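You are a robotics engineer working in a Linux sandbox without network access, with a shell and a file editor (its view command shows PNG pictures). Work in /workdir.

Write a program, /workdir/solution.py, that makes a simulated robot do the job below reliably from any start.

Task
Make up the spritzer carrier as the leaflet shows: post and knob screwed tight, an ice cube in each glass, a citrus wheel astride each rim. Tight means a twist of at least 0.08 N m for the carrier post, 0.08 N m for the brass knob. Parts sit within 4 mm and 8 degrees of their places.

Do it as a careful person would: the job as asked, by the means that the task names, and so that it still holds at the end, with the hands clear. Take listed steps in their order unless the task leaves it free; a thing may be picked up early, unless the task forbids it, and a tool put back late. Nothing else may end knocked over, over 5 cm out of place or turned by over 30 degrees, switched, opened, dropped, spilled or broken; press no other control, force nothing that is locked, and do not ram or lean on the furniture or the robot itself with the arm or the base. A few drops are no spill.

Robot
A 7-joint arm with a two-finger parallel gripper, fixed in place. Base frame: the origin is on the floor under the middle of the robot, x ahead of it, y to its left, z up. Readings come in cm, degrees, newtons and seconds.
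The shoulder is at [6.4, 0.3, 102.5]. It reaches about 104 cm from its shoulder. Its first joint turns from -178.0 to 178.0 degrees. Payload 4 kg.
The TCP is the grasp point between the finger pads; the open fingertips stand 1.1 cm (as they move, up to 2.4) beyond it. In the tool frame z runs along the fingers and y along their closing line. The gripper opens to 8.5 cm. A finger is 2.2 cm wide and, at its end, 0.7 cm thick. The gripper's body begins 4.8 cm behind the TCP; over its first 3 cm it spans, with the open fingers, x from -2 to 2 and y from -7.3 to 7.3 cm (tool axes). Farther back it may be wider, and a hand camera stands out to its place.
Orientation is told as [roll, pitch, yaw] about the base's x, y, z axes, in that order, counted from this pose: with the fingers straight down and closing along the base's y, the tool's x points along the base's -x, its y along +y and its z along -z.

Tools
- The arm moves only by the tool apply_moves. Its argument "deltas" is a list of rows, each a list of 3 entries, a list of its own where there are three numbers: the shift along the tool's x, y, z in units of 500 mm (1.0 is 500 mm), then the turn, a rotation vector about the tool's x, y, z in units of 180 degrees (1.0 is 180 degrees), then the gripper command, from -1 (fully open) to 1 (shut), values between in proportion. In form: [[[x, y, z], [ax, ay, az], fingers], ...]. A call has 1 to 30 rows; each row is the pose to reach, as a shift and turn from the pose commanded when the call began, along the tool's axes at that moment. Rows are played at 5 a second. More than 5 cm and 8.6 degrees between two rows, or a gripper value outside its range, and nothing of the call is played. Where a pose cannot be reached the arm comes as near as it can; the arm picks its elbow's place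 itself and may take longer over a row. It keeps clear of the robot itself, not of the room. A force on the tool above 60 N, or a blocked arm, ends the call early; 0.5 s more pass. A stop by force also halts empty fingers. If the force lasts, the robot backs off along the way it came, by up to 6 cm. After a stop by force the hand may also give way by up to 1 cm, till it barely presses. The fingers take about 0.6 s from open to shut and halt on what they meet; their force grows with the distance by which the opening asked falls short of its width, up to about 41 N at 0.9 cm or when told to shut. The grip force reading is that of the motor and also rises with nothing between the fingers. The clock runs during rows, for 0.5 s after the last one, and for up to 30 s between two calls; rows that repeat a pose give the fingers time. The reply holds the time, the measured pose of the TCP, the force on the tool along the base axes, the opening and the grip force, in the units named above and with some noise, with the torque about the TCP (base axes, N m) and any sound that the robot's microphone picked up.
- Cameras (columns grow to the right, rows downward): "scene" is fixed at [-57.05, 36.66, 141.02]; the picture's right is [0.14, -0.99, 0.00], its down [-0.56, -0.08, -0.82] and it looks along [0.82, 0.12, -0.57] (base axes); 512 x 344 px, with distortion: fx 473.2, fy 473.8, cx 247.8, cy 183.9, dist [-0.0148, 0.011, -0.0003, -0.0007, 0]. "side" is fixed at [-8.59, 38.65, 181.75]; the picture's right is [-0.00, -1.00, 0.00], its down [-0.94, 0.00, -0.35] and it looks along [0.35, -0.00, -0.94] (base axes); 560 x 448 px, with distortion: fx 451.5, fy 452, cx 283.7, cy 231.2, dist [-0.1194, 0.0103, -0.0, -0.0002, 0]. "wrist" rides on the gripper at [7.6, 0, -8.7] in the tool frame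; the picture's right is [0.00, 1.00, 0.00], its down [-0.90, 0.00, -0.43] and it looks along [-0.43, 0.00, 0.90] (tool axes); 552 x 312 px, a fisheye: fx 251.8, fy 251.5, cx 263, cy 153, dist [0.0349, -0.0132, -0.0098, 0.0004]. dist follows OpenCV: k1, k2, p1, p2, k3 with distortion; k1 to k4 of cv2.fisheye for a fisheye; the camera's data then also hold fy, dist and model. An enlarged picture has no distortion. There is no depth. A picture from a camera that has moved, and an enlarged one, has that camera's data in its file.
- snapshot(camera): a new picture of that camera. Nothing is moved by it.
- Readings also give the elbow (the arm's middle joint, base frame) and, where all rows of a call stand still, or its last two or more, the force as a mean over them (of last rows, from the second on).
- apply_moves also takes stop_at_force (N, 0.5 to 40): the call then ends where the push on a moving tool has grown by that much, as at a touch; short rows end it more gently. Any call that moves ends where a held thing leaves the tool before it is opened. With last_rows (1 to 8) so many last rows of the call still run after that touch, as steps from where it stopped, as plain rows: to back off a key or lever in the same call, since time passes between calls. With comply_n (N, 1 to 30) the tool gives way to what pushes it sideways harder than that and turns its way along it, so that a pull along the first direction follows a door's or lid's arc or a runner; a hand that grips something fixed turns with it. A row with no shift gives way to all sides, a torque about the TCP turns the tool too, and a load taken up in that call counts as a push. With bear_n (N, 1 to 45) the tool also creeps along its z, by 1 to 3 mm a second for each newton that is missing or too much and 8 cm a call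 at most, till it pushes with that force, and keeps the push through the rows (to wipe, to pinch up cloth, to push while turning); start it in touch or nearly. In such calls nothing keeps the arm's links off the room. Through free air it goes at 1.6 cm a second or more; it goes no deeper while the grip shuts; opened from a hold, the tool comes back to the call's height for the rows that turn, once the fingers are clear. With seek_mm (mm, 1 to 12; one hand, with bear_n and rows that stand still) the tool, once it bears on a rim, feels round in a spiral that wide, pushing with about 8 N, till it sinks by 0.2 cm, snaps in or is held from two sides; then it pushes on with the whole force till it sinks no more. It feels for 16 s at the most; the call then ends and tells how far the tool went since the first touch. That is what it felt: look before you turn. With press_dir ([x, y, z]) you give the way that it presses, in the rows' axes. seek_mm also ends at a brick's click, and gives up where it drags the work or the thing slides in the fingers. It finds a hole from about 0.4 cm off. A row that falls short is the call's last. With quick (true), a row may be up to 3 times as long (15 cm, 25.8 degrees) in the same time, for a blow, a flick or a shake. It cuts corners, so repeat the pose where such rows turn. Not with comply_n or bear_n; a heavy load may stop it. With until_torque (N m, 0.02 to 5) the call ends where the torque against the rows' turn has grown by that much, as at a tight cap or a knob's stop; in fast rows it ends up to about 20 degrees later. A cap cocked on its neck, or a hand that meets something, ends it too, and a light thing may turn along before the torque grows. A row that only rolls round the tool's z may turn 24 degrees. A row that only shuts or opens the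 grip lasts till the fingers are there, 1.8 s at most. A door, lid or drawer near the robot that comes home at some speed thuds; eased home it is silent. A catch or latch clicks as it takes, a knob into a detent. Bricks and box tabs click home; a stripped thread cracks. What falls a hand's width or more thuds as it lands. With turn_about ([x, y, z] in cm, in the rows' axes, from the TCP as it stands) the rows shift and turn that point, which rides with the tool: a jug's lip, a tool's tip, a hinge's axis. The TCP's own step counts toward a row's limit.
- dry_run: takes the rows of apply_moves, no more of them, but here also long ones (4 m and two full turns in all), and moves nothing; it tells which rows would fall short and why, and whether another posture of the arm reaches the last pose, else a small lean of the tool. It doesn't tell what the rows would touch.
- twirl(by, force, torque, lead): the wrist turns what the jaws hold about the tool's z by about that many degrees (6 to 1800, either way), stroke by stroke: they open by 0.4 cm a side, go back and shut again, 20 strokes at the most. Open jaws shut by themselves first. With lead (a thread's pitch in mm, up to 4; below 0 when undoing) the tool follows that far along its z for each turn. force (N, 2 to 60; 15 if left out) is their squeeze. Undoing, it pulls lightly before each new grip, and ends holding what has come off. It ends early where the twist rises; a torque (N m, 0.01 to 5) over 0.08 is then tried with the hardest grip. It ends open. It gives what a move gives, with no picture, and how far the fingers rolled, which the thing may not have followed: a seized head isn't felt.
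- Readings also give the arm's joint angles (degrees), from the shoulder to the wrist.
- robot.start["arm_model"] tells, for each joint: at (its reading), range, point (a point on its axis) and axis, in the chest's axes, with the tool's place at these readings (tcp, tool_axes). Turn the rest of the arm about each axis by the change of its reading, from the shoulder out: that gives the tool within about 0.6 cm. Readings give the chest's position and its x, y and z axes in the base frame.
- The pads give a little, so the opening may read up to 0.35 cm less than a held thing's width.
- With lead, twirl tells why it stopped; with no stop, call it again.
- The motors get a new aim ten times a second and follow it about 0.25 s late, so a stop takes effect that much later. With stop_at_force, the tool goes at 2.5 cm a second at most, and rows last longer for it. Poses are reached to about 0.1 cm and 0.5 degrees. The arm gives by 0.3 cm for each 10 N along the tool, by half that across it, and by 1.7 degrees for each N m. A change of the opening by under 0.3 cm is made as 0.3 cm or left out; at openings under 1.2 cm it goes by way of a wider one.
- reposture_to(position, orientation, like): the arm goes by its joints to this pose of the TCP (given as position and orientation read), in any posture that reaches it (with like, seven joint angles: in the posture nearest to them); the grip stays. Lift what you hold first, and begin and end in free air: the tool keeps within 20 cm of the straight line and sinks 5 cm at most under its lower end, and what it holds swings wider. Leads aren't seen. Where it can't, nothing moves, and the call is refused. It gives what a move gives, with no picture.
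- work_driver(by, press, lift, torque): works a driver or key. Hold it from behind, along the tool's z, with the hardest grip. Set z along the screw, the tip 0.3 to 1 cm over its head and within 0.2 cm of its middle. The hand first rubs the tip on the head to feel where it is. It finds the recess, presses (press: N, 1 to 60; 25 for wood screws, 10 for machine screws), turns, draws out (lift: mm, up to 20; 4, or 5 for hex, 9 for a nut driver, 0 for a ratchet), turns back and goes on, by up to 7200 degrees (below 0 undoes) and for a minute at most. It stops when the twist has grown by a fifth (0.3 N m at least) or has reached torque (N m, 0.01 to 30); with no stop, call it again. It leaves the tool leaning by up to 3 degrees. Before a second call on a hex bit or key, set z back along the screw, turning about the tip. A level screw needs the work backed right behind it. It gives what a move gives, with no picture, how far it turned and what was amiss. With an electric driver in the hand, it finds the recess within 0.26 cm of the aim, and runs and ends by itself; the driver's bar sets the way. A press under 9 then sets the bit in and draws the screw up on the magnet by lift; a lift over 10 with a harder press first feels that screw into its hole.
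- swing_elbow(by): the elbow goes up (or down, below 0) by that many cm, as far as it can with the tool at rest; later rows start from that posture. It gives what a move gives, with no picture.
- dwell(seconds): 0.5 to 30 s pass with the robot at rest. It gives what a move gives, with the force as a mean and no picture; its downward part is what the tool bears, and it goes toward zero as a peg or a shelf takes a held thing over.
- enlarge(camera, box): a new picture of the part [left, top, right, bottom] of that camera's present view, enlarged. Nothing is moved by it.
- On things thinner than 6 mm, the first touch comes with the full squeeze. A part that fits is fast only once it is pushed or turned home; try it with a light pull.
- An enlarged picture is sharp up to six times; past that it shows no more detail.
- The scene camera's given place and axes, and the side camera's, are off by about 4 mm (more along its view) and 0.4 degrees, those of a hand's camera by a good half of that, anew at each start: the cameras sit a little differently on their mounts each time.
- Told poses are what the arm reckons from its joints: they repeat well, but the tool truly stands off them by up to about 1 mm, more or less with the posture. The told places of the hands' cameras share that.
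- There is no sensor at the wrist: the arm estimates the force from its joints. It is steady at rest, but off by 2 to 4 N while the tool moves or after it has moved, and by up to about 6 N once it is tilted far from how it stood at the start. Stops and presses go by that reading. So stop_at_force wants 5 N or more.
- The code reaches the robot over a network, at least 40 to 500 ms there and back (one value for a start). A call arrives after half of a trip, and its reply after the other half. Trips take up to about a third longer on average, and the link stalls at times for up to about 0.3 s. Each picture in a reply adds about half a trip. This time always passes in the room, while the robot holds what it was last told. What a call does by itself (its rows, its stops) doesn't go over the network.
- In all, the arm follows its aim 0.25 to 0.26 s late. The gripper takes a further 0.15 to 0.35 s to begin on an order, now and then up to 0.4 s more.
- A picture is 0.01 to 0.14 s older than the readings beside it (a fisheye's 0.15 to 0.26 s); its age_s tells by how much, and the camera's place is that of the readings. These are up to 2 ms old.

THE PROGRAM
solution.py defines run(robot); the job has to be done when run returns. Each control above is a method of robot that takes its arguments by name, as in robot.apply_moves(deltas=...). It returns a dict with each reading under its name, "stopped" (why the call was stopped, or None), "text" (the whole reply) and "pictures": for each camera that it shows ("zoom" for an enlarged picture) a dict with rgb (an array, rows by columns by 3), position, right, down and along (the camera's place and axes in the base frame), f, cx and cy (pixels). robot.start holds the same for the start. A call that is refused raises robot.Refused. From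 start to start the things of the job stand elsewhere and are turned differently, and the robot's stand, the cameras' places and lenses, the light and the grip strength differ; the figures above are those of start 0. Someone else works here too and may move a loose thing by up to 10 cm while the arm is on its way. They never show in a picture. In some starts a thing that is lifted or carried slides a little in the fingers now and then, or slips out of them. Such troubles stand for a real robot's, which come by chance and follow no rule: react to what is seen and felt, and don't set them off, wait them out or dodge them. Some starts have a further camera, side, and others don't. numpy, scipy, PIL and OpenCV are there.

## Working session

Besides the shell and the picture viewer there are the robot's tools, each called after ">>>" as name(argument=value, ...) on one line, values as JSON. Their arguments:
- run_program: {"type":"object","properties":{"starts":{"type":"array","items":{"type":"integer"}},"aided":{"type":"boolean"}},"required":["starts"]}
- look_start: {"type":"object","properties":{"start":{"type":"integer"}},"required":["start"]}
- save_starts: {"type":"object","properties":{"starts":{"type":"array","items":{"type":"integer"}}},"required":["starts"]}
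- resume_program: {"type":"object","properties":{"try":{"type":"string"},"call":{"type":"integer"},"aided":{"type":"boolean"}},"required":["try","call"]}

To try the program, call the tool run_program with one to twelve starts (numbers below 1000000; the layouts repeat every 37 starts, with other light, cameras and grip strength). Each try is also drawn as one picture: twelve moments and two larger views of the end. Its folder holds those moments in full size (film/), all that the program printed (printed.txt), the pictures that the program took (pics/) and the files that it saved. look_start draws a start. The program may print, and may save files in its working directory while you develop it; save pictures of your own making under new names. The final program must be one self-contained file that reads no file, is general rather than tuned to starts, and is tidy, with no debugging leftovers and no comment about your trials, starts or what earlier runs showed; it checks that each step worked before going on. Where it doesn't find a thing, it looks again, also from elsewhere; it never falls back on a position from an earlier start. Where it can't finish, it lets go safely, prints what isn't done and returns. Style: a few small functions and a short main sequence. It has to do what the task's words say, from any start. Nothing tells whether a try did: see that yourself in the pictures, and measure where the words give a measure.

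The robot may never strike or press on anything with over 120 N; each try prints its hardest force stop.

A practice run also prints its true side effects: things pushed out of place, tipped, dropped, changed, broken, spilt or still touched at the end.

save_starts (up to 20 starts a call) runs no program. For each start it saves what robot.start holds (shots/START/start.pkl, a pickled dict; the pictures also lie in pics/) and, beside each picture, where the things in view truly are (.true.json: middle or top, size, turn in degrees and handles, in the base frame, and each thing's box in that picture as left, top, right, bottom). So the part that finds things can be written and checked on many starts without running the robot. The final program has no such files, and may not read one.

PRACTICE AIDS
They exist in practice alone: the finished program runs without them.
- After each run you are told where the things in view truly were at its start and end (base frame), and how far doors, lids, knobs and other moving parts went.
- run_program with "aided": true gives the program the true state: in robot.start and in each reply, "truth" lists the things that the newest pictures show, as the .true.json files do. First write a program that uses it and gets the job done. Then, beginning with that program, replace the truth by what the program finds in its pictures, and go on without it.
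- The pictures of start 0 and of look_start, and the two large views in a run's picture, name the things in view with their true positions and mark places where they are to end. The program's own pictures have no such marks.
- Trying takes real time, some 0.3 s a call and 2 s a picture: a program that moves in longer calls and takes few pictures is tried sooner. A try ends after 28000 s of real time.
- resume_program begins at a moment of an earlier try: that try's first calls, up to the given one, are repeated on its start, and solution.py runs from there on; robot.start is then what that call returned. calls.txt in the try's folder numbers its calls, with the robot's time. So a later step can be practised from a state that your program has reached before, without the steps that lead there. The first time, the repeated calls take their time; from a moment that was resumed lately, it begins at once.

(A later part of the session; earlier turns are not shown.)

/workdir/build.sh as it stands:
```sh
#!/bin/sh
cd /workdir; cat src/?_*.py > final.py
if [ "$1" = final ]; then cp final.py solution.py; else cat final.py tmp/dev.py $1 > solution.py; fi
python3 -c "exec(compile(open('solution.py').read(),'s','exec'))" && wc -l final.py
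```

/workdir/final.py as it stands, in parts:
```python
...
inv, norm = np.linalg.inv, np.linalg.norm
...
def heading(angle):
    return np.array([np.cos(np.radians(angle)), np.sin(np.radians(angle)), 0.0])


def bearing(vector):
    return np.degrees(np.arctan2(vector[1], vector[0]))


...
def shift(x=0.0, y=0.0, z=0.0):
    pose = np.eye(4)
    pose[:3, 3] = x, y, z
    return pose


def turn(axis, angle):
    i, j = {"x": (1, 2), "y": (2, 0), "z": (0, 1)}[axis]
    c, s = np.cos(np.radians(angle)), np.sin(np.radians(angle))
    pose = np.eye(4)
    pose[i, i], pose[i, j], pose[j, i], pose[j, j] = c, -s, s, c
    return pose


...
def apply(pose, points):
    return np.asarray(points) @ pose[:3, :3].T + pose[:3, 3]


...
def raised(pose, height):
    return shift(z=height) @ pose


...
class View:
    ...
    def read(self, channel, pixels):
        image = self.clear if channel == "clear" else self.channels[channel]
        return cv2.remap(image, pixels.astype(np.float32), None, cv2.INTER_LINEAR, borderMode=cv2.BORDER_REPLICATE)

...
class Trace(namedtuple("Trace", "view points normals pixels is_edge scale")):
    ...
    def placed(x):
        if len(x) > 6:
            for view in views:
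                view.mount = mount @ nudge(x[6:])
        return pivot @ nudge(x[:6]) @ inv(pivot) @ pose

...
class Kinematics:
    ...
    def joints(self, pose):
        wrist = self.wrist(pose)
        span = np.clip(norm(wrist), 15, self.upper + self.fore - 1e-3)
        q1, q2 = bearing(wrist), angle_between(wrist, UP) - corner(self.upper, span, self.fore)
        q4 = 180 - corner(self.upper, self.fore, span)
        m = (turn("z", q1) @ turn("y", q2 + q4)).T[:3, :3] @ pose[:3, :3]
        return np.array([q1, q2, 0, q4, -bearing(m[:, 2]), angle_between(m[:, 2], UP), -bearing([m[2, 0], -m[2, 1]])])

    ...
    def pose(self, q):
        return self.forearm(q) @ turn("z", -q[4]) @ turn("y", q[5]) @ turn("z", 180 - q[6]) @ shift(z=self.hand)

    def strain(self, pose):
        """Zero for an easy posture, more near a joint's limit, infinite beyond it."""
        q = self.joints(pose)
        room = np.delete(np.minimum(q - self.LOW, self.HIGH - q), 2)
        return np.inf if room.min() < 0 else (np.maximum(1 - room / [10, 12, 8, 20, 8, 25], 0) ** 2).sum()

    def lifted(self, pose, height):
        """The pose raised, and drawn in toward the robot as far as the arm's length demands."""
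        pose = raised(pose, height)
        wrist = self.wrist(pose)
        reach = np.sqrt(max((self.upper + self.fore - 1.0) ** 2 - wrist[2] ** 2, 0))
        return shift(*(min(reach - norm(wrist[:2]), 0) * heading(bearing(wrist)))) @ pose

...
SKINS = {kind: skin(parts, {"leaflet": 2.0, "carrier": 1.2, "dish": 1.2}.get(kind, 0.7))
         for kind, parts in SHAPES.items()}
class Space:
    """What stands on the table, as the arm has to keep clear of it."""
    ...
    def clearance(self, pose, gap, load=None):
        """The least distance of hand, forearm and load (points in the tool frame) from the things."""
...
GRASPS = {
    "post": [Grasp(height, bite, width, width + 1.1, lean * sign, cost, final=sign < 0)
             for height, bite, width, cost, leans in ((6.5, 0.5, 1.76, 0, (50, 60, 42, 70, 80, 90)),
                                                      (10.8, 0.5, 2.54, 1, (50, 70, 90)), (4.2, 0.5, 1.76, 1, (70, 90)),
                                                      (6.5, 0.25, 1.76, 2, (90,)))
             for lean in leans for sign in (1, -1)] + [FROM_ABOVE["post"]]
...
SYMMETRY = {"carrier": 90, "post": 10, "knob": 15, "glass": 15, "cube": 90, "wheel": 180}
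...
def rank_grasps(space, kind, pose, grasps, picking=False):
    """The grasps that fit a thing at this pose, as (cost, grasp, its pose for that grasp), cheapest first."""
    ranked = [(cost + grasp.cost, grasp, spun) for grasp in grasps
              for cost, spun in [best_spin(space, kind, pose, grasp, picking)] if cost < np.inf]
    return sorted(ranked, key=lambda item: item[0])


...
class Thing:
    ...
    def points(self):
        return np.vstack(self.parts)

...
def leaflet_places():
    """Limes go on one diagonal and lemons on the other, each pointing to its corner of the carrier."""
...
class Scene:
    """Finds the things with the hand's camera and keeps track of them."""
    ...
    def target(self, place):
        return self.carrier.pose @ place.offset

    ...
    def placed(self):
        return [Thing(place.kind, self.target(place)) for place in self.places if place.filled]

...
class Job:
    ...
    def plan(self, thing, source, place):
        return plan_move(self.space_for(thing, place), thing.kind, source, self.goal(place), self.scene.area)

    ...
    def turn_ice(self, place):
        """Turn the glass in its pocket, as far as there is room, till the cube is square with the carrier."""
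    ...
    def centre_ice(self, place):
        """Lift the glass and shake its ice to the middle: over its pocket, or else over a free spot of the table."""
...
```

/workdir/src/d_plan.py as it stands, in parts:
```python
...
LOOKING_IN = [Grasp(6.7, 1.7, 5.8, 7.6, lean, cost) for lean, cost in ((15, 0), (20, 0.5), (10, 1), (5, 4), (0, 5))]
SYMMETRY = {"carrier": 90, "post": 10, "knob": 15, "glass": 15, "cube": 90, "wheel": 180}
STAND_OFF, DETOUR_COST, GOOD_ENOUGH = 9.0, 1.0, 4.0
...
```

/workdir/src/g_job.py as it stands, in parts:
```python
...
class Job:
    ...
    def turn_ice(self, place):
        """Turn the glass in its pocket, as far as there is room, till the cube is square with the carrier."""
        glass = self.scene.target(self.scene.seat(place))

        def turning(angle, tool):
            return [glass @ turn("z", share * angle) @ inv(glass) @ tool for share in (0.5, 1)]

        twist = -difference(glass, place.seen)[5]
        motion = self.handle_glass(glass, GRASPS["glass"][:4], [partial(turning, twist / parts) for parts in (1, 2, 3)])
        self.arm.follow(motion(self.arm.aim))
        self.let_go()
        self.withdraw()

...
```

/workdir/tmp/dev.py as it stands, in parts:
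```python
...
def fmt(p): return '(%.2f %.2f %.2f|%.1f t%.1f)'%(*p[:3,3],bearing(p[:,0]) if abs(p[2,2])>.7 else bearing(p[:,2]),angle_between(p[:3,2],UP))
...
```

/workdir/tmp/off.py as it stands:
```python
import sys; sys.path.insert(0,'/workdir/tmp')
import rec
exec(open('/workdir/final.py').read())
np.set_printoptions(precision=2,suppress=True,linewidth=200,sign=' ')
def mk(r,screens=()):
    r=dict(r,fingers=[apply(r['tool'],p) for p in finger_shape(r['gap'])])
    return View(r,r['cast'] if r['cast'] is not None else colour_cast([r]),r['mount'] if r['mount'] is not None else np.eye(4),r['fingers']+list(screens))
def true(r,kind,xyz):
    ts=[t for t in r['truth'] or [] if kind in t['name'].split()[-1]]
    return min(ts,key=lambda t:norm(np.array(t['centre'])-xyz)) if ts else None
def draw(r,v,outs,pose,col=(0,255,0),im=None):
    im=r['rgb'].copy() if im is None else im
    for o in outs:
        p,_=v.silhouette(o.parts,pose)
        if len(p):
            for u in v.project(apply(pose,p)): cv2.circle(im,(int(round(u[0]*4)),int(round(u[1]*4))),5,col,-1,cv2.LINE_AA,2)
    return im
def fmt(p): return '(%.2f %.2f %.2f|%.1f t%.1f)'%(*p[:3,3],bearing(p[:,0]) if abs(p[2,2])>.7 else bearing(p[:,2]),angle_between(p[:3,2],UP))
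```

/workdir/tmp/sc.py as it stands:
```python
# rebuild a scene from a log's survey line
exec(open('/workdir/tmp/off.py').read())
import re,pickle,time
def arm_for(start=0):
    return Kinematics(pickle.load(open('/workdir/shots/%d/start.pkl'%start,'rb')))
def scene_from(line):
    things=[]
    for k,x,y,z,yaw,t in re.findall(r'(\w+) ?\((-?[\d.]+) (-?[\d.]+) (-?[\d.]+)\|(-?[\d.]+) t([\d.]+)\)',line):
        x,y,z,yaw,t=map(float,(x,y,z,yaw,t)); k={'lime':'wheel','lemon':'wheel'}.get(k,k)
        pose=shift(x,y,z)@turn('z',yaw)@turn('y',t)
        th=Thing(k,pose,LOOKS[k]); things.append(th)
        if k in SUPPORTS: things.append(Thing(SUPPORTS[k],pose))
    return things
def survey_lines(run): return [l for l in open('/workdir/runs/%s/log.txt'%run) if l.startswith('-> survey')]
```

View /workdir/runs/087_start215/film.png

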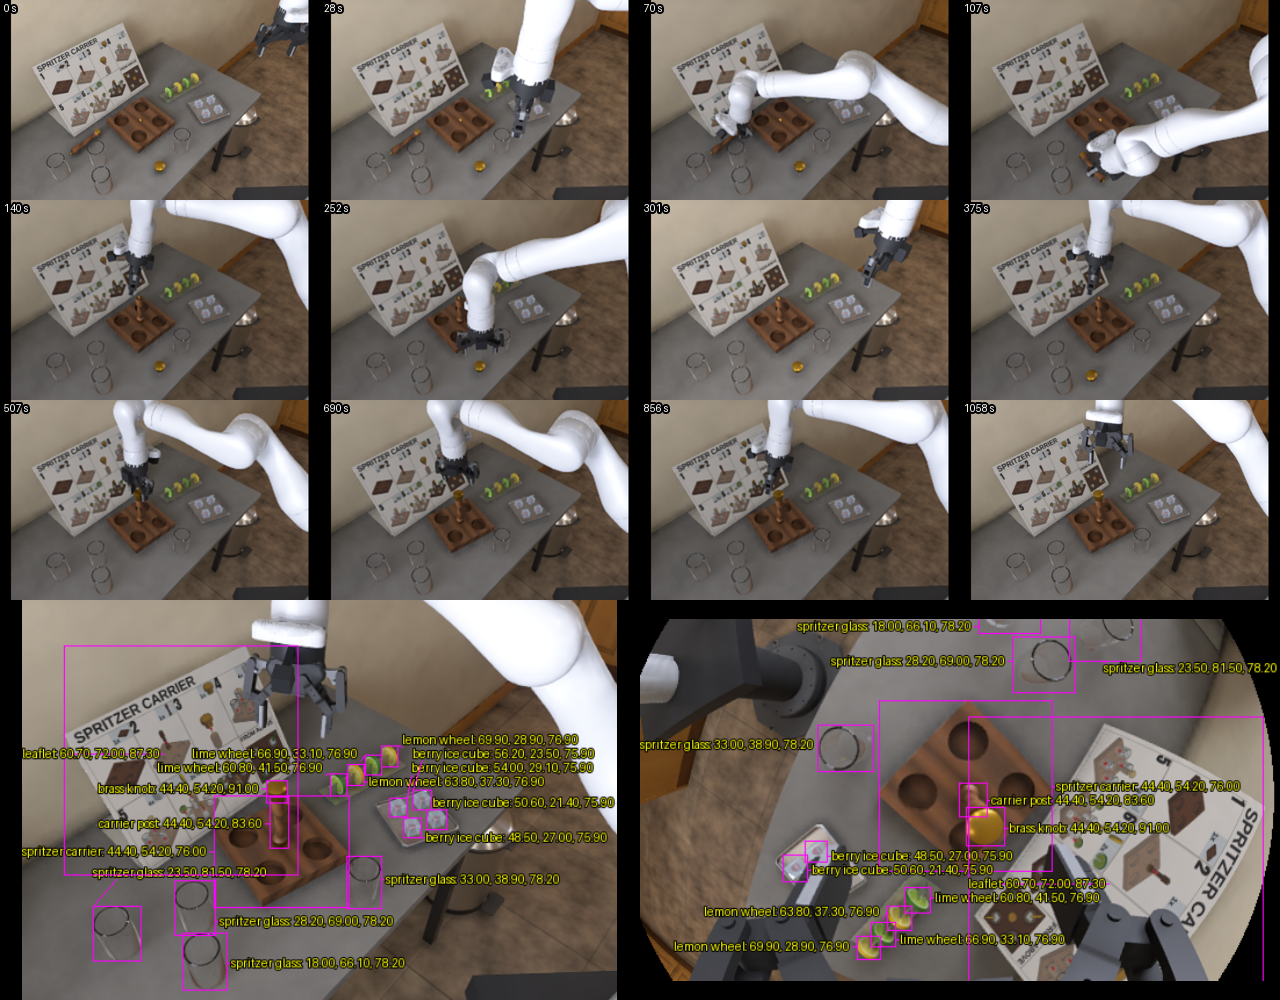

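```bash
cd /workdir; cat > tmp/r215.py <<'EOF'
exec(open('/workdir/tmp/sc.py').read())
L=survey_lines('087_start215')[3]; things=scene_from(L); arm=arm_for(0)
print(arm.shoulder,arm.upper,arm.fore,arm.hand)
car=[t for t in things if t.kind=='carrier'][0]
pl=leaflet_places(); things+=[Thing(p.kind,car.pose@p.offset) for p in pl[:2]]
sp=Space(arm,things)
for p in pl[2:]:
    tg=raised(car.pose@p.offset,5.25*(p.kind=='cube'))
    s2=Space(arm,things+([Thing('glass',car.pose@q.offset) for q in pl if q.kind=='glass' and q.pocket!=p.pocket] if p.kind!='glass' else []))
    print(p.name,fmt(tg),'%.1f'%norm((tg[:3,3]-arm.shoulder)[:2]),[(g.lean,round(c,1)) for c,g,_ in rank_grasps(s2,p.kind,tg,[g for g in GRASPS[p.kind] if g.final])])
tg=min((car.pose@p.offset for p in pl if p.kind=='glass'),key=lambda t:norm(t[:2,3]-[46.1,61.7]))
for g in GRASPS['glass'][:6]:
    best=[]
    for spin in range(0,360,5):
        tool=tg@turn('z',spin)@g.tool; load=apply(inv(g.tool),SKINS['glass'])
        poses=[tool]+[arm.lifted(tool,h) for h in (3,7,12,18)]
        st=[arm.strain(p) for p in poses]
        cl=[sp.clearance(p,g.loose,load if k>1 else None) for k,p in enumerate(poses)]
        best.append((min(cl),spin,np.array(st),np.array(cl),arm.joints(tool)))
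    ok=[b for b in best if max(b[2])<np.inf]
    print('lean',g.lean,len(ok)); 
    for b in sorted(ok,key=lambda b:-b[0])[:2]: print('   ',b[1:])
    for b in sorted(best,key=lambda b:-b[0])[:1]: print('  any',b[1:])
EOF
python3 tmp/r215.py
```

```text
[  6.    -0.01 102.47] 42.0869635397946 31.439327282879322 30.95008077533886
glass (46.14 61.71 75.20|31.6 t0.0) 73.6 []
cube (46.14 61.71 81.35|31.6 t0.0) 73.6 [(5, np.float64(2.5)), (-5, np.float64(3.0)), (10, np.float64(5.4)), (-10, np.float64(5.8))]
lime wheel (46.77 64.36 83.00|76.6 t0.0) 76.2 [(10, np.float64(1.5)), (16, np.float64(3.9))]
glass (36.95 56.06 75.20|31.6 t0.0) 64.0 [(0, np.float64(0.5)), (5, np.float64(0.8)), (10, np.float64(1.1)), (20, np.float64(2.0)), (30, np.float64(3.0)), (40, np.float64(3.8))]
cube (36.95 56.06 81.35|31.6 t0.0) 64.0 [(0, np.float64(0.3)), (5, np.float64(0.6)), (-5, np.float64(0.8)), (10, np.float64(0.9)), (-10, np.float64(1.1)), (16, np.float64(1.5))]
lemon wheel (34.30 56.69 83.00|166.6 t0.0) 63.4 [(0, np.float64(0.0)), (5, np.float64(0.4)), (-8, np.float64(0.7)), (10, np.float64(0.9)), (16, np.float64(1.5)), (-16, np.float64(1.5)), (22, np.float64(2.1))]
glass (42.60 46.87 75.20|31.6 t0.0) 59.5 [(0, np.float64(0.5)), (5, np.float64(0.8)), (10, np.float64(1.1)), (20, np.float64(2.0)), (30, np.float64(3.0)), (40, np.float64(3.8))]
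cube (42.60 46.87 81.35|31.6 t0.0) 59.5 [(0, np.float64(0.3)), (-5, np.float64(0.6)), (5, np.float64(0.6)), (10, np.float64(0.9)), (-10, np.float64(0.9)), (16, np.float64(1.5))]
lime wheel (41.97 44.22 83.00|-103.4 t0.0) 57.0 [(0, np.float64(0.1)), (5, np.float64(0.4)), (10, np.float64(0.9)), (-8, np.float64(1.0)), (16, np.float64(1.5)), (-16, np.float64(1.6)), (22, np.float64(2.1))]
glass (51.79 52.52 75.20|31.6 t0.0) 69.7 [(0, np.float64(0.9)), (5, np.float64(1.1)), (10, np.float64(1.5)), (20, np.float64(2.2)), (30, np.float64(3.0)), (40, np.float64(3.8))]
cube (51.79 52.52 81.35|31.6 t0.0) 69.7 [(0, np.float64(0.7)), (5, np.float64(1.0)), (-5, np.float64(1.0)), (-10, np.float64(1.3)), (10, np.float64(1.3)), (16, np.float64(1.8))]
lemon wheel (54.44 51.89 83.00|-13.4 t0.0) 71.0 [(0, np.float64(0.4)), (5, np.float64(0.8)), (10, np.float64(1.5)), (-8, np.float64(3.0)), (16, np.float64(3.9))]
lean 0 0
  any (70, array([  inf,  0.37,  0.37,  0.37,  0.37]), array([ 0.15,  0.74, -0.3 , -0.3 ,  0.22]), array([ 56.96,  81.54,   0.  ,   0.6 ,   0.  ,  97.86,  44.64]))
lean 5 21
    (10, array([ 0.  ,  0.1 ,  0.37,  0.37,  0.37]), array([ 0.7 ,  1.01,  1.51,  0.53,  0.26]), array([ 57.54,  70.78,   0.  ,  25.35,   1.4 ,  79.07, -16.15]))
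    (5, array([ 0.  ,  0.16,  0.37,  0.37,  0.37]), array([ 1.23,  1.37,  1.08,  0.45,  0.25]), array([ 57.72,  71.02,   0.  ,  24.8 ,   1.83,  79.52, -21.38]))
  any (10, array([ 0.  ,  0.1 ,  0.37,  0.37,  0.37]), array([ 0.7 ,  1.01,  1.51,  0.53,  0.26]), array([ 57.54,  70.78,   0.  ,  25.35,   1.4 ,  79.07, -16.15]))
lean 10 29
    (10, array([ 0.  ,  0.  ,  0.  ,  0.  ,  0.37]), array([ 0.61,  0.75,  1.77,  2.37,  1.33]), array([ 58.16,  64.53,   0.  ,  40.13,   3.11,  65.78, -17.6 ]))
    (5, array([ 0.  ,  0.  ,  0.  ,  0.01,  0.37]), array([ 0.45,  0.71,  1.4 ,  2.38,  1.22]), array([ 58.54,  64.85,   0.  ,  39.41,   4.06,  66.5 , -23.25]))
  any (10, array([ 0.  ,  0.  ,  0.  ,  0.  ,  0.37]), array([ 0.61,  0.75,  1.77,  2.37,  1.33]), array([ 58.16,  64.53,   0.  ,  40.13,   3.11,  65.78, -17.6 ]))
lean 20 31
    (315, array([ 0.  ,  0.  ,  0.31,  0.37,  0.37]), array([-0.41, -0.34, -0.16,  0.37,  0.49]), array([ 65.13,  70.75,   0.  ,  28.66,  20.1 ,  77.25, -82.43]))
    (5, array([ 0.,  0.,  0.,  0.,  0.]), array([-0.31, -0.49,  0.68,  2.38,  2.59]), array([ 60.3 ,  57.53,   0.  ,  58.63,  11.03,  45.94, -30.13]))
  any (275, array([  inf,  0.37,  0.37,  0.37,  0.66]), array([ 2.47,  0.31, -0.35, -0.38,  0.17]), array([  64.33,   83.35,    0.  ,    0.6 ,   18.26,  104.91, -114.37]))
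lean 30 32
    (310, array([ 0.  ,  0.  ,  0.37,  0.37,  0.37]), array([ 0.36,  0.19,  0.05,  0.41,  0.59]), array([ 69.18,  73.46,   0.  ,  26.69,  30.48,  80.01, -93.03]))
    (315, array([ 0.  ,  0.  ,  0.  ,  0.15,  0.37]), array([-0.15, -0.18, -0.13,  1.23,  1.23]), array([ 69.08,  69.94,   0.  ,  34.8 ,  31.13,  73.52, -91.06]))
  any (220, array([ inf,  inf,  inf,  inf,  inf]), array([  2.58,   0.43,   1.49,   6.4 ,  11.76]), array([  59.51,   85.59,    0.  ,    0.6 ,    7.18,  123.04, -165.56]))
lean 40 25
    (310, array([ 0.  ,  0.  ,  0.  ,  0.37,  0.37]), array([ 0.87,  0.68,  0.07,  1.02,  1.02]), array([ 72.76,  75.21,   0.  ,  28.44,  40.69,  80.32, -99.74]))
    (315, array([ 0.  ,  0.  ,  0.  ,  0.  ,  0.37]), array([ 0.43,  0.18, -0.12,  1.2 ,  2.43]), array([ 72.73,  71.05,   0.  ,  38.16,  42.13,  72.96, -99.79]))
  any (235, array([ inf,  inf,  inf,  inf,  inf]), array([  3.49,   1.2 ,   0.41,   5.85,  11.67]), array([  63.18,   87.67,    0.  ,    0.6 ,   18.86,  127.78, -149.82]))
```

```bash
cd /workdir; cat > tmp/mc5.py <<'EOF'
exec(open('/workdir/tmp/sc.py').read())
import glob,os,sys
arm=arm_for(0); S={}
for d in sorted(glob.glob('/workdir/runs/*/log.txt')):
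    run=d.split('/')[-2]; n=int(run.split('start')[1])
    if int(run[:3])>=70 and (L:=survey_lines(run)): S[n%37]=L[0]
print(len(S))
SYMMETRY['glass']=int(sys.argv[1])
for lay,L in sorted(S.items()):
    things=scene_from(L); car=[t for t in things if t.kind=='carrier'][0]; base=car.pose.copy()
    fixed=[t for t in things if t.kind in('carrier','leaflet','rack','dish')]
    pl=leaflet_places()
    far=max(norm(((base@p.offset)[:3,3]-arm.shoulder)[:2]) for p in pl if p.kind=='glass')
    if far<66: continue
    row=[]
    for rot in range(0,-19,-3):
        car.pose=base@turn('z',rot); placed=[Thing(p.kind,car.pose@p.offset) for p in pl[:2]]
        order=sorted(pl[2:],key=lambda p:(['glass','cube','wheel'].index(p.kind),-norm((car.pose@p.offset)[:3,3]-arm.shoulder)))
        worst={}
        for p in order:
            tg=raised(car.pose@p.offset,5.25*(p.kind=='cube'))
            sp=Space(arm,fixed+[t for t in placed if not(p.kind!='glass' and t.kind=='glass' and norm(t.pose[:2,3]-tg[:2,3])<4)])
            if norm((tg[:3,3]-arm.shoulder)[:2])>60:
                r=rank_grasps(sp,p.kind,tg,[g for g in GRASPS[p.kind] if g.final])
                worst[p.kind]=max(worst.get(p.kind,0),r[0][0] if r else 99)
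            placed.append(Thing(p.kind,car.pose@p.offset))
        row.append('/'.join('%.0f'%worst.get(k,0) for k in('glass','cube','wheel')))
    print(lay,'far %.1f'%far,' '.join(row),flush=True)
EOF
(time python3 tmp/mc5.py 15 > tmp/m15.txt) 2>&1 | grep real & (time python3 tmp/mc5.py 5 > tmp/m5.txt) 2>&1 | grep real; wait; cat tmp/m15.txt tmp/m5.txt
```

```text
real	1m52.635s
real	4m42.707s
37
1 far 72.9 4/2/2 5/2/2 6/2/2 99/2/2 99/2/2 99/3/2 99/4/2
20 far 66.7 1/1/0 1/1/0 1/1/0 1/1/0 1/1/0 1/1/0 1/1/0
23 far 67.4 1/1/0 1/1/0 1/1/0 1/1/0 1/1/0 1/1/0 1/1/1
24 far 66.8 1/1/0 1/1/0 1/1/0 1/1/0 1/1/0 1/1/0 1/1/0
30 far 73.0 3/2/2 5/2/2 5/2/2 8/2/2 99/3/2 99/4/2 99/5/2
35 far 66.2 1/1/0 1/1/0 1/1/0 1/1/0 1/1/0 1/1/0 1/1/0
37
1 far 72.9 4/2/2 4/2/2 4/2/2 4/2/2 4/2/2 4/3/2 4/4/2
20 far 66.7 1/1/0 1/1/0 1/1/0 1/1/0 1/1/0 1/1/0 1/1/0
23 far 67.4 1/1/0 1/1/0 1/1/0 1/1/0 1/1/0 1/1/0 1/1/1
24 far 66.8 1/1/0 1/1/0 1/1/0 1/1/0 1/1/0 1/1/0 1/1/0
30 far 73.0 3/2/2 4/2/2 4/2/2 4/2/2 4/3/2 4/4/2 4/5/2
35 far 66.2 1/1/0 1/1/0 1/1/0 1/1/0 1/1/0 1/1/0 1/1/0
```

```bash
cd /workdir; for r in 215 208 210 218 214 211; do echo == $r; grep -B9 -E "TROUBLE in close_on" runs/087_start$r/log.txt | grep -v pic | cut -c1-200 | head -8;  grep -A75 -E "TROUBLE in close_on" runs/087_start$r/log.txt | grep adopt | head -2 | cut -c1-150; done
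```

```text
== 215
 close_on knob (23.84 48.03 74.00|0.0 t0.0) cost 1.2 (2.2, 1.2, 3.74, 5.6, 0, 0, True, 0, 0)
  #107 apply_m 12  t 327.1 r197 [23.84, 48.05, 96.55] F [3.0, -0.7, 0.1] gap 8.48 0.1 q79,31,16,79,-8,70,-62 
  #108 apply_m 6  t 329.2 r198 [23.88, 47.98, 86.29] F [0.8, -0.1, 0.4] gap 8.48 0.2 q78,38,14,88,-10,54,-60 
  -> sight 0.82 [ 23.83  48.07  76.04] 
  #110 apply_m 2  t 331.2 r199 [23.87, 48.03, 84.82] F [2.4, -0.4, 2.0] gap 5.6 0.0 q77,39,13,89,-10,52,-60 
  #111 apply_m 16 {'stop_at_force': 6} t 335.3 r201 [23.86, 48.04, 77.28] F [1.6, -0.2, 1.0] gap 5.6 0.0 q76,46,11,92,-12,42,-59 
  #112 apply_m 5  t 338.0 r202 [23.86, 48.07, 77.3] F [1.5, -0.2, 0.9] gap 0.0 35.4 q76,46,11,92,-12,42,-59 
  #113 apply_m 5  t 340.6 r203 [23.85, 48.07, 77.3] F [1.5, -0.1, 0.9] gap 5.6 0.0 q76,46,11,92,-12,42,-59 
  -> adopt knob [ 20.77  57.01  76.04] (20.77 57.01 74.00|0.0 t0.0) 
== 208
 close_on knob (23.04 64.30 74.00|0.0 t0.0) cost 1.2 (2.2, 1.2, 3.74, 5.6, 0, 0, True, 0, 0)
  #52 apply_m 27  t 196.8 r120 [23.08, 64.35, 96.6] F [-2.5, 2.0, -0.3] gap 8.53 0.0 q75,56,0,29,0,93,-75 
  #53 apply_m 6  t 198.6 r121 [23.12, 64.34, 86.26] F [-1.0, 0.9, -1.6] gap 8.53 0.1 q74,58,0,44,0,76,-75 
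  -> sight 0.84 [ 23.09  64.19  76.04] 
  #55 apply_m 2  t 200.3 r122 [23.15, 64.22, 84.8] F [-0.6, 2.6, -0.6] gap 5.59 0.1 q74,59,0,45,0,75,-75 
  #56 apply_m 16 {'stop_at_force': 6} t 204.1 r123 [23.12, 64.21, 77.32] F [-2.0, 1.6, -0.1] gap 5.59 0.1 q74,63,0,50,0,66,-74 
  #57 apply_m 5  t 206.6 r124 [23.11, 64.16, 77.27] F [-1.8, 1.2, -0.1] gap 0.0 33.0 q74,63,0,50,0,66,-74 
  #58 apply_m 5  t 208.8 r124 [23.11, 64.16, 77.27] F [-1.6, 1.4, -0.2] gap 5.64 0.2 q74,63,0,50,0,66,-74 
  -> adopt knob [ 15.15  59.43  76.04] (15.15 59.43 74.00|0.0 t0.0) 
== 210
 close_on knob (39.71 53.10 74.00|0.0 t0.0) cost 0.2 (2.2, 1.2, 3.74, 5.6, 0, 0, True, 0, 0)
  #55 apply_m 17  t 219.8 r128 [39.74, 53.14, 96.57] F [1.6, 0.3, 1.3] gap 8.47 0.1 q62,49,13,46,-10,85,22 
  #56 apply_m 6  t 221.9 r128 [39.68, 53.1, 86.27] F [1.1, 1.4, 0.6] gap 8.47 0.1 q63,52,14,57,-12,70,24 
  -> sight 0.79 [ 39.8   53.09  76.04] 
  #58 apply_m 2  t 224.4 r130 [39.79, 53.11, 84.76] F [0.4, 1.7, 1.7] gap 5.6 0.1 q63,53,13,59,-11,68,24 
  #59 apply_m 15 {'stop_at_force': 6} t 228.2 r131 [39.83, 53.1, 77.26] F [0.2, 1.5, 1.3] gap 5.6 0.1 q63,58,12,62,-12,59,24 
  #60 apply_m 5  t 230.9 r132 [39.85, 53.1, 77.29] F [1.7, 0.7, 1.0] gap 0.0 28.7 q62,58,12,62,-12,60,24 
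  #61 apply_m 5  t 233.6 r133 [39.85, 53.1, 77.29] F [1.7, 0.5, 1.1] gap 5.57 0.0 q62,58,12,62,-12,60,24 
  -> adopt knob [ 48.58  55.18  76.04] (48.58 55.18 74.00|0.0 t0.0) 
== 218
 close_on post (30.78 57.24 75.60|-116.6 t91.2) cost 3.8 (6.5, 0.5, 1.76, 2.8600000000000003, -80, 0, True, 0, 0)
  #24 apply_m 18  t 51.9 r56 [26.88, 49.51, 96.83] F [-0.1, -0.6, -0.5] gap 8.52 0.1 q63,27,-6,87,4,54,-7 
  #25 apply_m 6  t 53.7 r57 [26.95, 49.51, 86.16] F [-0.5, -0.4, 0.4] gap 8.52 0.0 q63,34,-5,96,6,38,-9 
  -> sight 0.97 [ 27.66  50.92  75.5 ] 
  #27 apply_m 2  t 55.7 r58 [27.1, 49.84, 84.75] F [-1.0, -1.0, -0.4] gap 2.88 0.1 q64,36,-5,95,6,37,-9 
  #28 apply_m 15 {'stop_at_force': 6} t 59.3 r60 [27.8, 51.1, 77.36] F [-1.0, -0.6, 0.4] gap 2.88 0.1 q64,45,-4,95,7,28,-10 
  #29 apply_m 5  t 61.3 r61 [27.75, 51.1, 77.35] F [-0.4, -0.3, -0.9] gap 0.0 24.2 q64,45,-4,95,7,28,-10 
  #30 apply_m 5  t 63.4 r61 [27.75, 51.1, 77.35] F [-0.3, -0.3, -0.8] gap 2.88 0.2 q64,45,-4,95,7,28,-10 
  -> adopt post [ 31.31  58.34  75.48] (34.63 64.54 75.58|-118.2 t90.8) 
== 214
 close_on glass (11.92 45.10 74.00|0.0 t0.0) cost 0.5 (6.7, 1.7, 5.8, 7.6, 0, 0.0, True, 0, 0)
  #102 apply_m 17  t 476.4 r255 [11.92, 45.09, 96.63] F [2.3, 0.3, 0.6] gap 8.53 0.1 q84,23,3,91,-1,64,-6 
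  #103 apply_m 4  t 477.8 r255 [11.94, 45.11, 89.88] F [-1.0, -0.7, 2.0] gap 8.53 0.0 q84,28,2,97,-1,53,-6 
  -> sight 0.87 [ 11.88  45.13  78.25] 
  #105 apply_m 2  t 479.0 r257 [11.91, 45.17, 88.41] F [-0.3, -0.4, 0.8] gap 7.64 0.0 q83,29,2,98,-1,51,-6 
  #106 apply_m 15 {'stop_at_force': 6} t 482.6 r258 [11.87, 45.12, 81.0] F [0.7, 0.1, 3.2] gap 7.64 0.0 q84,37,2,103,-2,40,-5 
  #107 apply_m 5  t 485.0 r259 [11.87, 45.12, 80.99] F [0.8, 0.1, 3.2] gap 0.0 22.1 q84,37,2,103,-2,40,-5 
  #108 apply_m 5  t 487.2 r259 [11.87, 45.12, 80.99] F [0.8, 0.1, 3.3] gap 7.64 0.0 q84,37,2,103,-2,40,-5 
  -> adopt glass [  4.34  49.7   78.25] (4.34 49.70 74.00|0.0 t0.0) 
== 211
fill ==== glass (32.58 48.80 75.20|123.8 t0.0)
 close_on glass (14.51 56.90 74.00|0.0 t0.0) cost 0.5 (6.7, 1.7, 5.8, 7.6, 0, 0.0, True, 0, 0)
  #131 apply_m 9  t 561.5 r295 [14.46, 56.82, 96.56] F [0.9, -0.6, -1.5] gap 8.51 0.1 q86,39,10,64,-6,76,-77 
  #132 apply_m 4  t 563.2 r295 [14.51, 56.81, 89.94] F [3.9, -0.4, -0.3] gap 8.51 0.0 q86,42,9,71,-7,66,-76 
  -> sight 0.92 [ 14.47  56.95  78.25] 
  #134 apply_m 2  t 565.6 r297 [14.45, 56.87, 88.41] F [3.5, -0.2, -0.1] gap 7.64 0.2 q86,43,9,72,-7,64,-76 
  #135 apply_m 15 {'stop_at_force': 6} t 568.9 r298 [14.47, 56.94, 83.61] F [2.9, 0.6, -0.1] gap 7.64 0.1 q86,46,10,75,-8,57,-75 ['stopped in row 12: the force on the tool changed by as much as was as
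  #136 apply_m 6 {'stop_at_force': 6} t 570.4 r299 [14.45, 56.98, 83.32] F [3.0, 1.3, -0.1] gap 7.64 0.3 q86,47,10,75,-8,58,-75 ['stopped in row 3: the force on the tool changed by as much as was aske
  -> adopt glass [ 12.15  64.08  78.25] (12.15 64.08 74.00|0.0 t0.0) 
```

```bash
cd /workdir; cat > tmp/mc6.py <<'EOF'
exec(open('/workdir/tmp/sc.py').read())
import glob,os,sys
arm=arm_for(0); S={}
for d in sorted(glob.glob('/workdir/runs/*/log.txt')):
    run=d.split('/')[-2]; n=int(run.split('start')[1])
    if int(run[:3])>=70 and (L:=survey_lines(run)): S[n%37]=L[0]
SYMMETRY['glass']=5
D=[]
for lay,L in sorted(S.items()):
    things=scene_from(L); car=[t for t in things if t.kind=='carrier'][0]; lf=[t for t in things if t.kind=='leaflet'][0]
    D.append((round(norm((car.pose[:3,3]-arm.shoulder)[:2]),1),round(apply(inv(lf.pose),car.pose[:3,3])[1],1),round(norm((lf.pose[:3,3]-arm.shoulder)[:2]),1)))
print([tuple(map(float,d)) for d in sorted(D)])
for out in (1,2,3,4):
    things=scene_from(S[30]); car=[t for t in things if t.kind=='carrier'][0]
    fixed=[t for t in things if t.kind in('carrier','leaflet','rack','dish')]
    for t in fixed: t.pose=shift(*(out*heading(52)))@t.pose
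    base=car.pose.copy(); pl=leaflet_places(); row=[]
    for rot in (0,-10,-25,20):
        car.pose=base@turn('z',rot); placed=[Thing(p.kind,car.pose@p.offset) for p in pl[:2]]
        order=sorted(pl[2:],key=lambda p:(['glass','cube','wheel'].index(p.kind),-norm((car.pose@p.offset)[:3,3]-arm.shoulder)))
        worst={}
        for p in order:
            tg=raised(car.pose@p.offset,5.25*(p.kind=='cube'))
            sp=Space(arm,fixed+[t for t in placed if not(p.kind!='glass' and t.kind=='glass' and norm(t.pose[:2,3]-tg[:2,3])<4)])
            if norm((tg[:3,3]-arm.shoulder)[:2])>67:
                r=rank_grasps(sp,p.kind,tg,[g for g in GRASPS[p.kind] if g.final])
                worst[p.kind]=max(worst.get(p.kind,0),r[0][0] if r else 99)
            placed.append(Thing(p.kind,car.pose@p.offset))
        row.append('/'.join('%.0f'%worst.get(k,0) for k in('glass','cube','wheel')))
    print('+',out,' '.join(row),flush=True)
EOF
python3 tmp/mc6.py
```

```text
[(36.7, -25.8, 64.0), (39.7, -32.3, 71.8), (41.6, -26.0, 66.2), (43.3, -30.4, 74.0), (46.2, -26.2, 72.1), (46.6, -31.3, 75.8), (46.6, -28.3, 74.9), (47.4, -28.5, 76.0), (48.1, -18.2, 66.2), (48.4, -22.6, 71.0), (49.1, -17.2, 65.8), (50.1, -21.2, 69.2), (50.8, -26.2, 75.8), (51.6, -15.4, 67.2), (51.7, -18.5, 70.2), (52.5, -13.8, 66.2), (52.6, -22.9, 75.5), (53.0, -19.8, 70.5), (53.3, -16.3, 69.8), (53.5, -16.4, 70.0), (53.6, -20.2, 75.9), (55.1, -18.0, 73.3), (55.2, -20.2, 75.3), (55.6, -15.5, 71.0), (55.9, -19.2, 75.2), (56.7, -13.3, 73.5), (57.1, -17.3, 75.0), (57.8, -16.6, 74.3), (58.3, -16.4, 74.5), (58.4, -12.8, 71.1), (59.2, -16.6, 76.1), (59.5, -16.5, 76.0), (60.1, -14.6, 74.3), (61.0, -14.2, 75.2), (61.5, -13.8, 75.7), (66.0, -14.2, 78.8), (66.5, -14.6, 81.1)]
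+ 1 4/4/4 4/5/4 6/5/4 3/2/2
+ 2 4/5/4 5/5/4 99/99/4 4/5/4
+ 3 4/5/4 99/99/4 99/99/4 4/5/4
+ 4 7/99/99 99/99/99 99/99/99 4/5/99
```

```bash
cd /workdir; sed -i 's/"knob": 15, "glass": 15, "cube": 90/"knob": 15, "glass": 5, "cube": 90/' src/d_plan.py; ./build.sh; cat > tmp/mc7.py <<'EOF'
exec(open('/workdir/tmp/sc.py').read())
import glob,os,sys
arm=arm_for(0); S={}
for d in sorted(glob.glob('/workdir/runs/*/log.txt')):
    run=d.split('/')[-2]; n=int(run.split('start')[1])
    if int(run[:3])>=70 and (L:=survey_lines(run)): S[n%37]=L[0]
lay=int(sys.argv[1])
class Stop(Exception): pass
for pull in (0,4):
  for rot in (-3,-10):
    things=scene_from(S[lay]); car=[t for t in things if t.kind=='carrier'][0]
    sc=Scene.__new__(Scene); sc.arm=arm; sc.carrier=car; sc.leaflet=[t for t in things if t.kind=='leaflet'][0]
    sc.area=np.vstack([car.points,sc.leaflet.points[:4],*(t.middle for t in things if t.kind in GRASPS)])
    car.pose=shift(*-pull*heading(bearing(car.middle-arm.shoulder)))@car.pose@turn('z',rot)
    sc.supports=[t for t in things if t.kind in('rack','dish')]; sc.loose=[t for t in things if t.kind in('wheel','cube')]; sc.places=leaflet_places()
    for p in sc.places: p.filled=p.kind not in('wheel','cube')
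    j=Job.__new__(Job); j.arm=arm; j.scene=sc; j.ice_tilt=11
    def close_on(t,plan): raise Stop('%d'%plan.grasp.lean)
    j.close_on=close_on
    for p in sorted([p for p in sc.places if p.kind=='cube'],key=lambda p:-norm(sc.target(p)[:3,3]-arm.shoulder))[:2]:
        row=[]; t0=time.time()
        for a in range(0,360,90):
            p.seen=sc.target(p)@shift(*0.6*heading(a+20))
            try: j.centre_ice(p)
            except Stop as e: row.append(str(e))
            except Trouble: row.append('X')
        row.append('|')
        for a in (-40,-15,15,40):
            p.seen=sc.target(p)@turn('z',a)
            try: j.turn_ice(p)
            except Stop as e: row.append(str(e))
            except Trouble: row.append('X')
        print(lay,'pull',pull,'rot',rot,'d %.1f'%norm((sc.target(p)[:3,3]-arm.shoulder)[:2]),' '.join(row),'%ds'%(time.time()-t0),flush=True)
EOF
python3 tmp/mc7.py 1 > tmp/m1.txt & python3 tmp/mc7.py 30 > tmp/m2.txt; wait; cat tmp/m1.txt tmp/m2.txt
```

```text
1562 final.py
1 pull 0 rot -3 d 73.0 10 10 10 10 | 5 5 5 5 8s
1 pull 0 rot -3 d 69.5 15 15 20 15 | 20 0 0 20 14s
1 pull 0 rot -10 d 73.3 10 10 10 10 | 5 5 5 5 9s
1 pull 0 rot -10 d 68.7 15 15 20 15 | 20 0 0 20 13s
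1 pull 4 rot -3 d 69.0 15 10 10 15 | 5 0 0 5 13s
1 pull 4 rot -3 d 65.5 15 15 15 15 | 20 0 0 20 13s
1 pull 4 rot -10 d 69.3 10 10 10 10 | 5 0 0 5 14s
1 pull 4 rot -10 d 64.7 15 15 15 15 | 20 0 0 20 14s
30 pull 0 rot -3 d 73.2 10 10 10 10 | 5 5 5 5 8s
30 pull 0 rot -3 d 70.6 15 15 15 15 | 20 0 0 20 13s
30 pull 0 rot -10 d 73.6 10 10 10 10 | 5 5 5 X 8s
30 pull 0 rot -10 d 69.8 15 15 20 15 | 20 0 0 20 12s
30 pull 4 rot -3 d 69.2 15 10 10 15 | 5 0 0 5 12s
30 pull 4 rot -3 d 66.6 15 15 15 15 | 20 0 0 20 13s
30 pull 4 rot -10 d 69.6 15 10 10 10 | 5 0 0 5 15s
30 pull 4 rot -10 d 65.8 15 15 15 15 | 20 0 0 20 14s
```

```bash
cd /workdir; sed -i 's|\[partial(turning, twist / parts) for parts in (1, 2, 3)\]|[partial(turning, twist / n) for n in (1, 2, 3, 6)]|' src/g_job.py; grep -n "partial(turning" src/g_job.py; ./build.sh
```

```text
244:        motion = self.handle_glass(glass, GRASPS["glass"][:4], [partial(turning, twist / n) for n in (1, 2, 3, 6)])
1562 final.py
```

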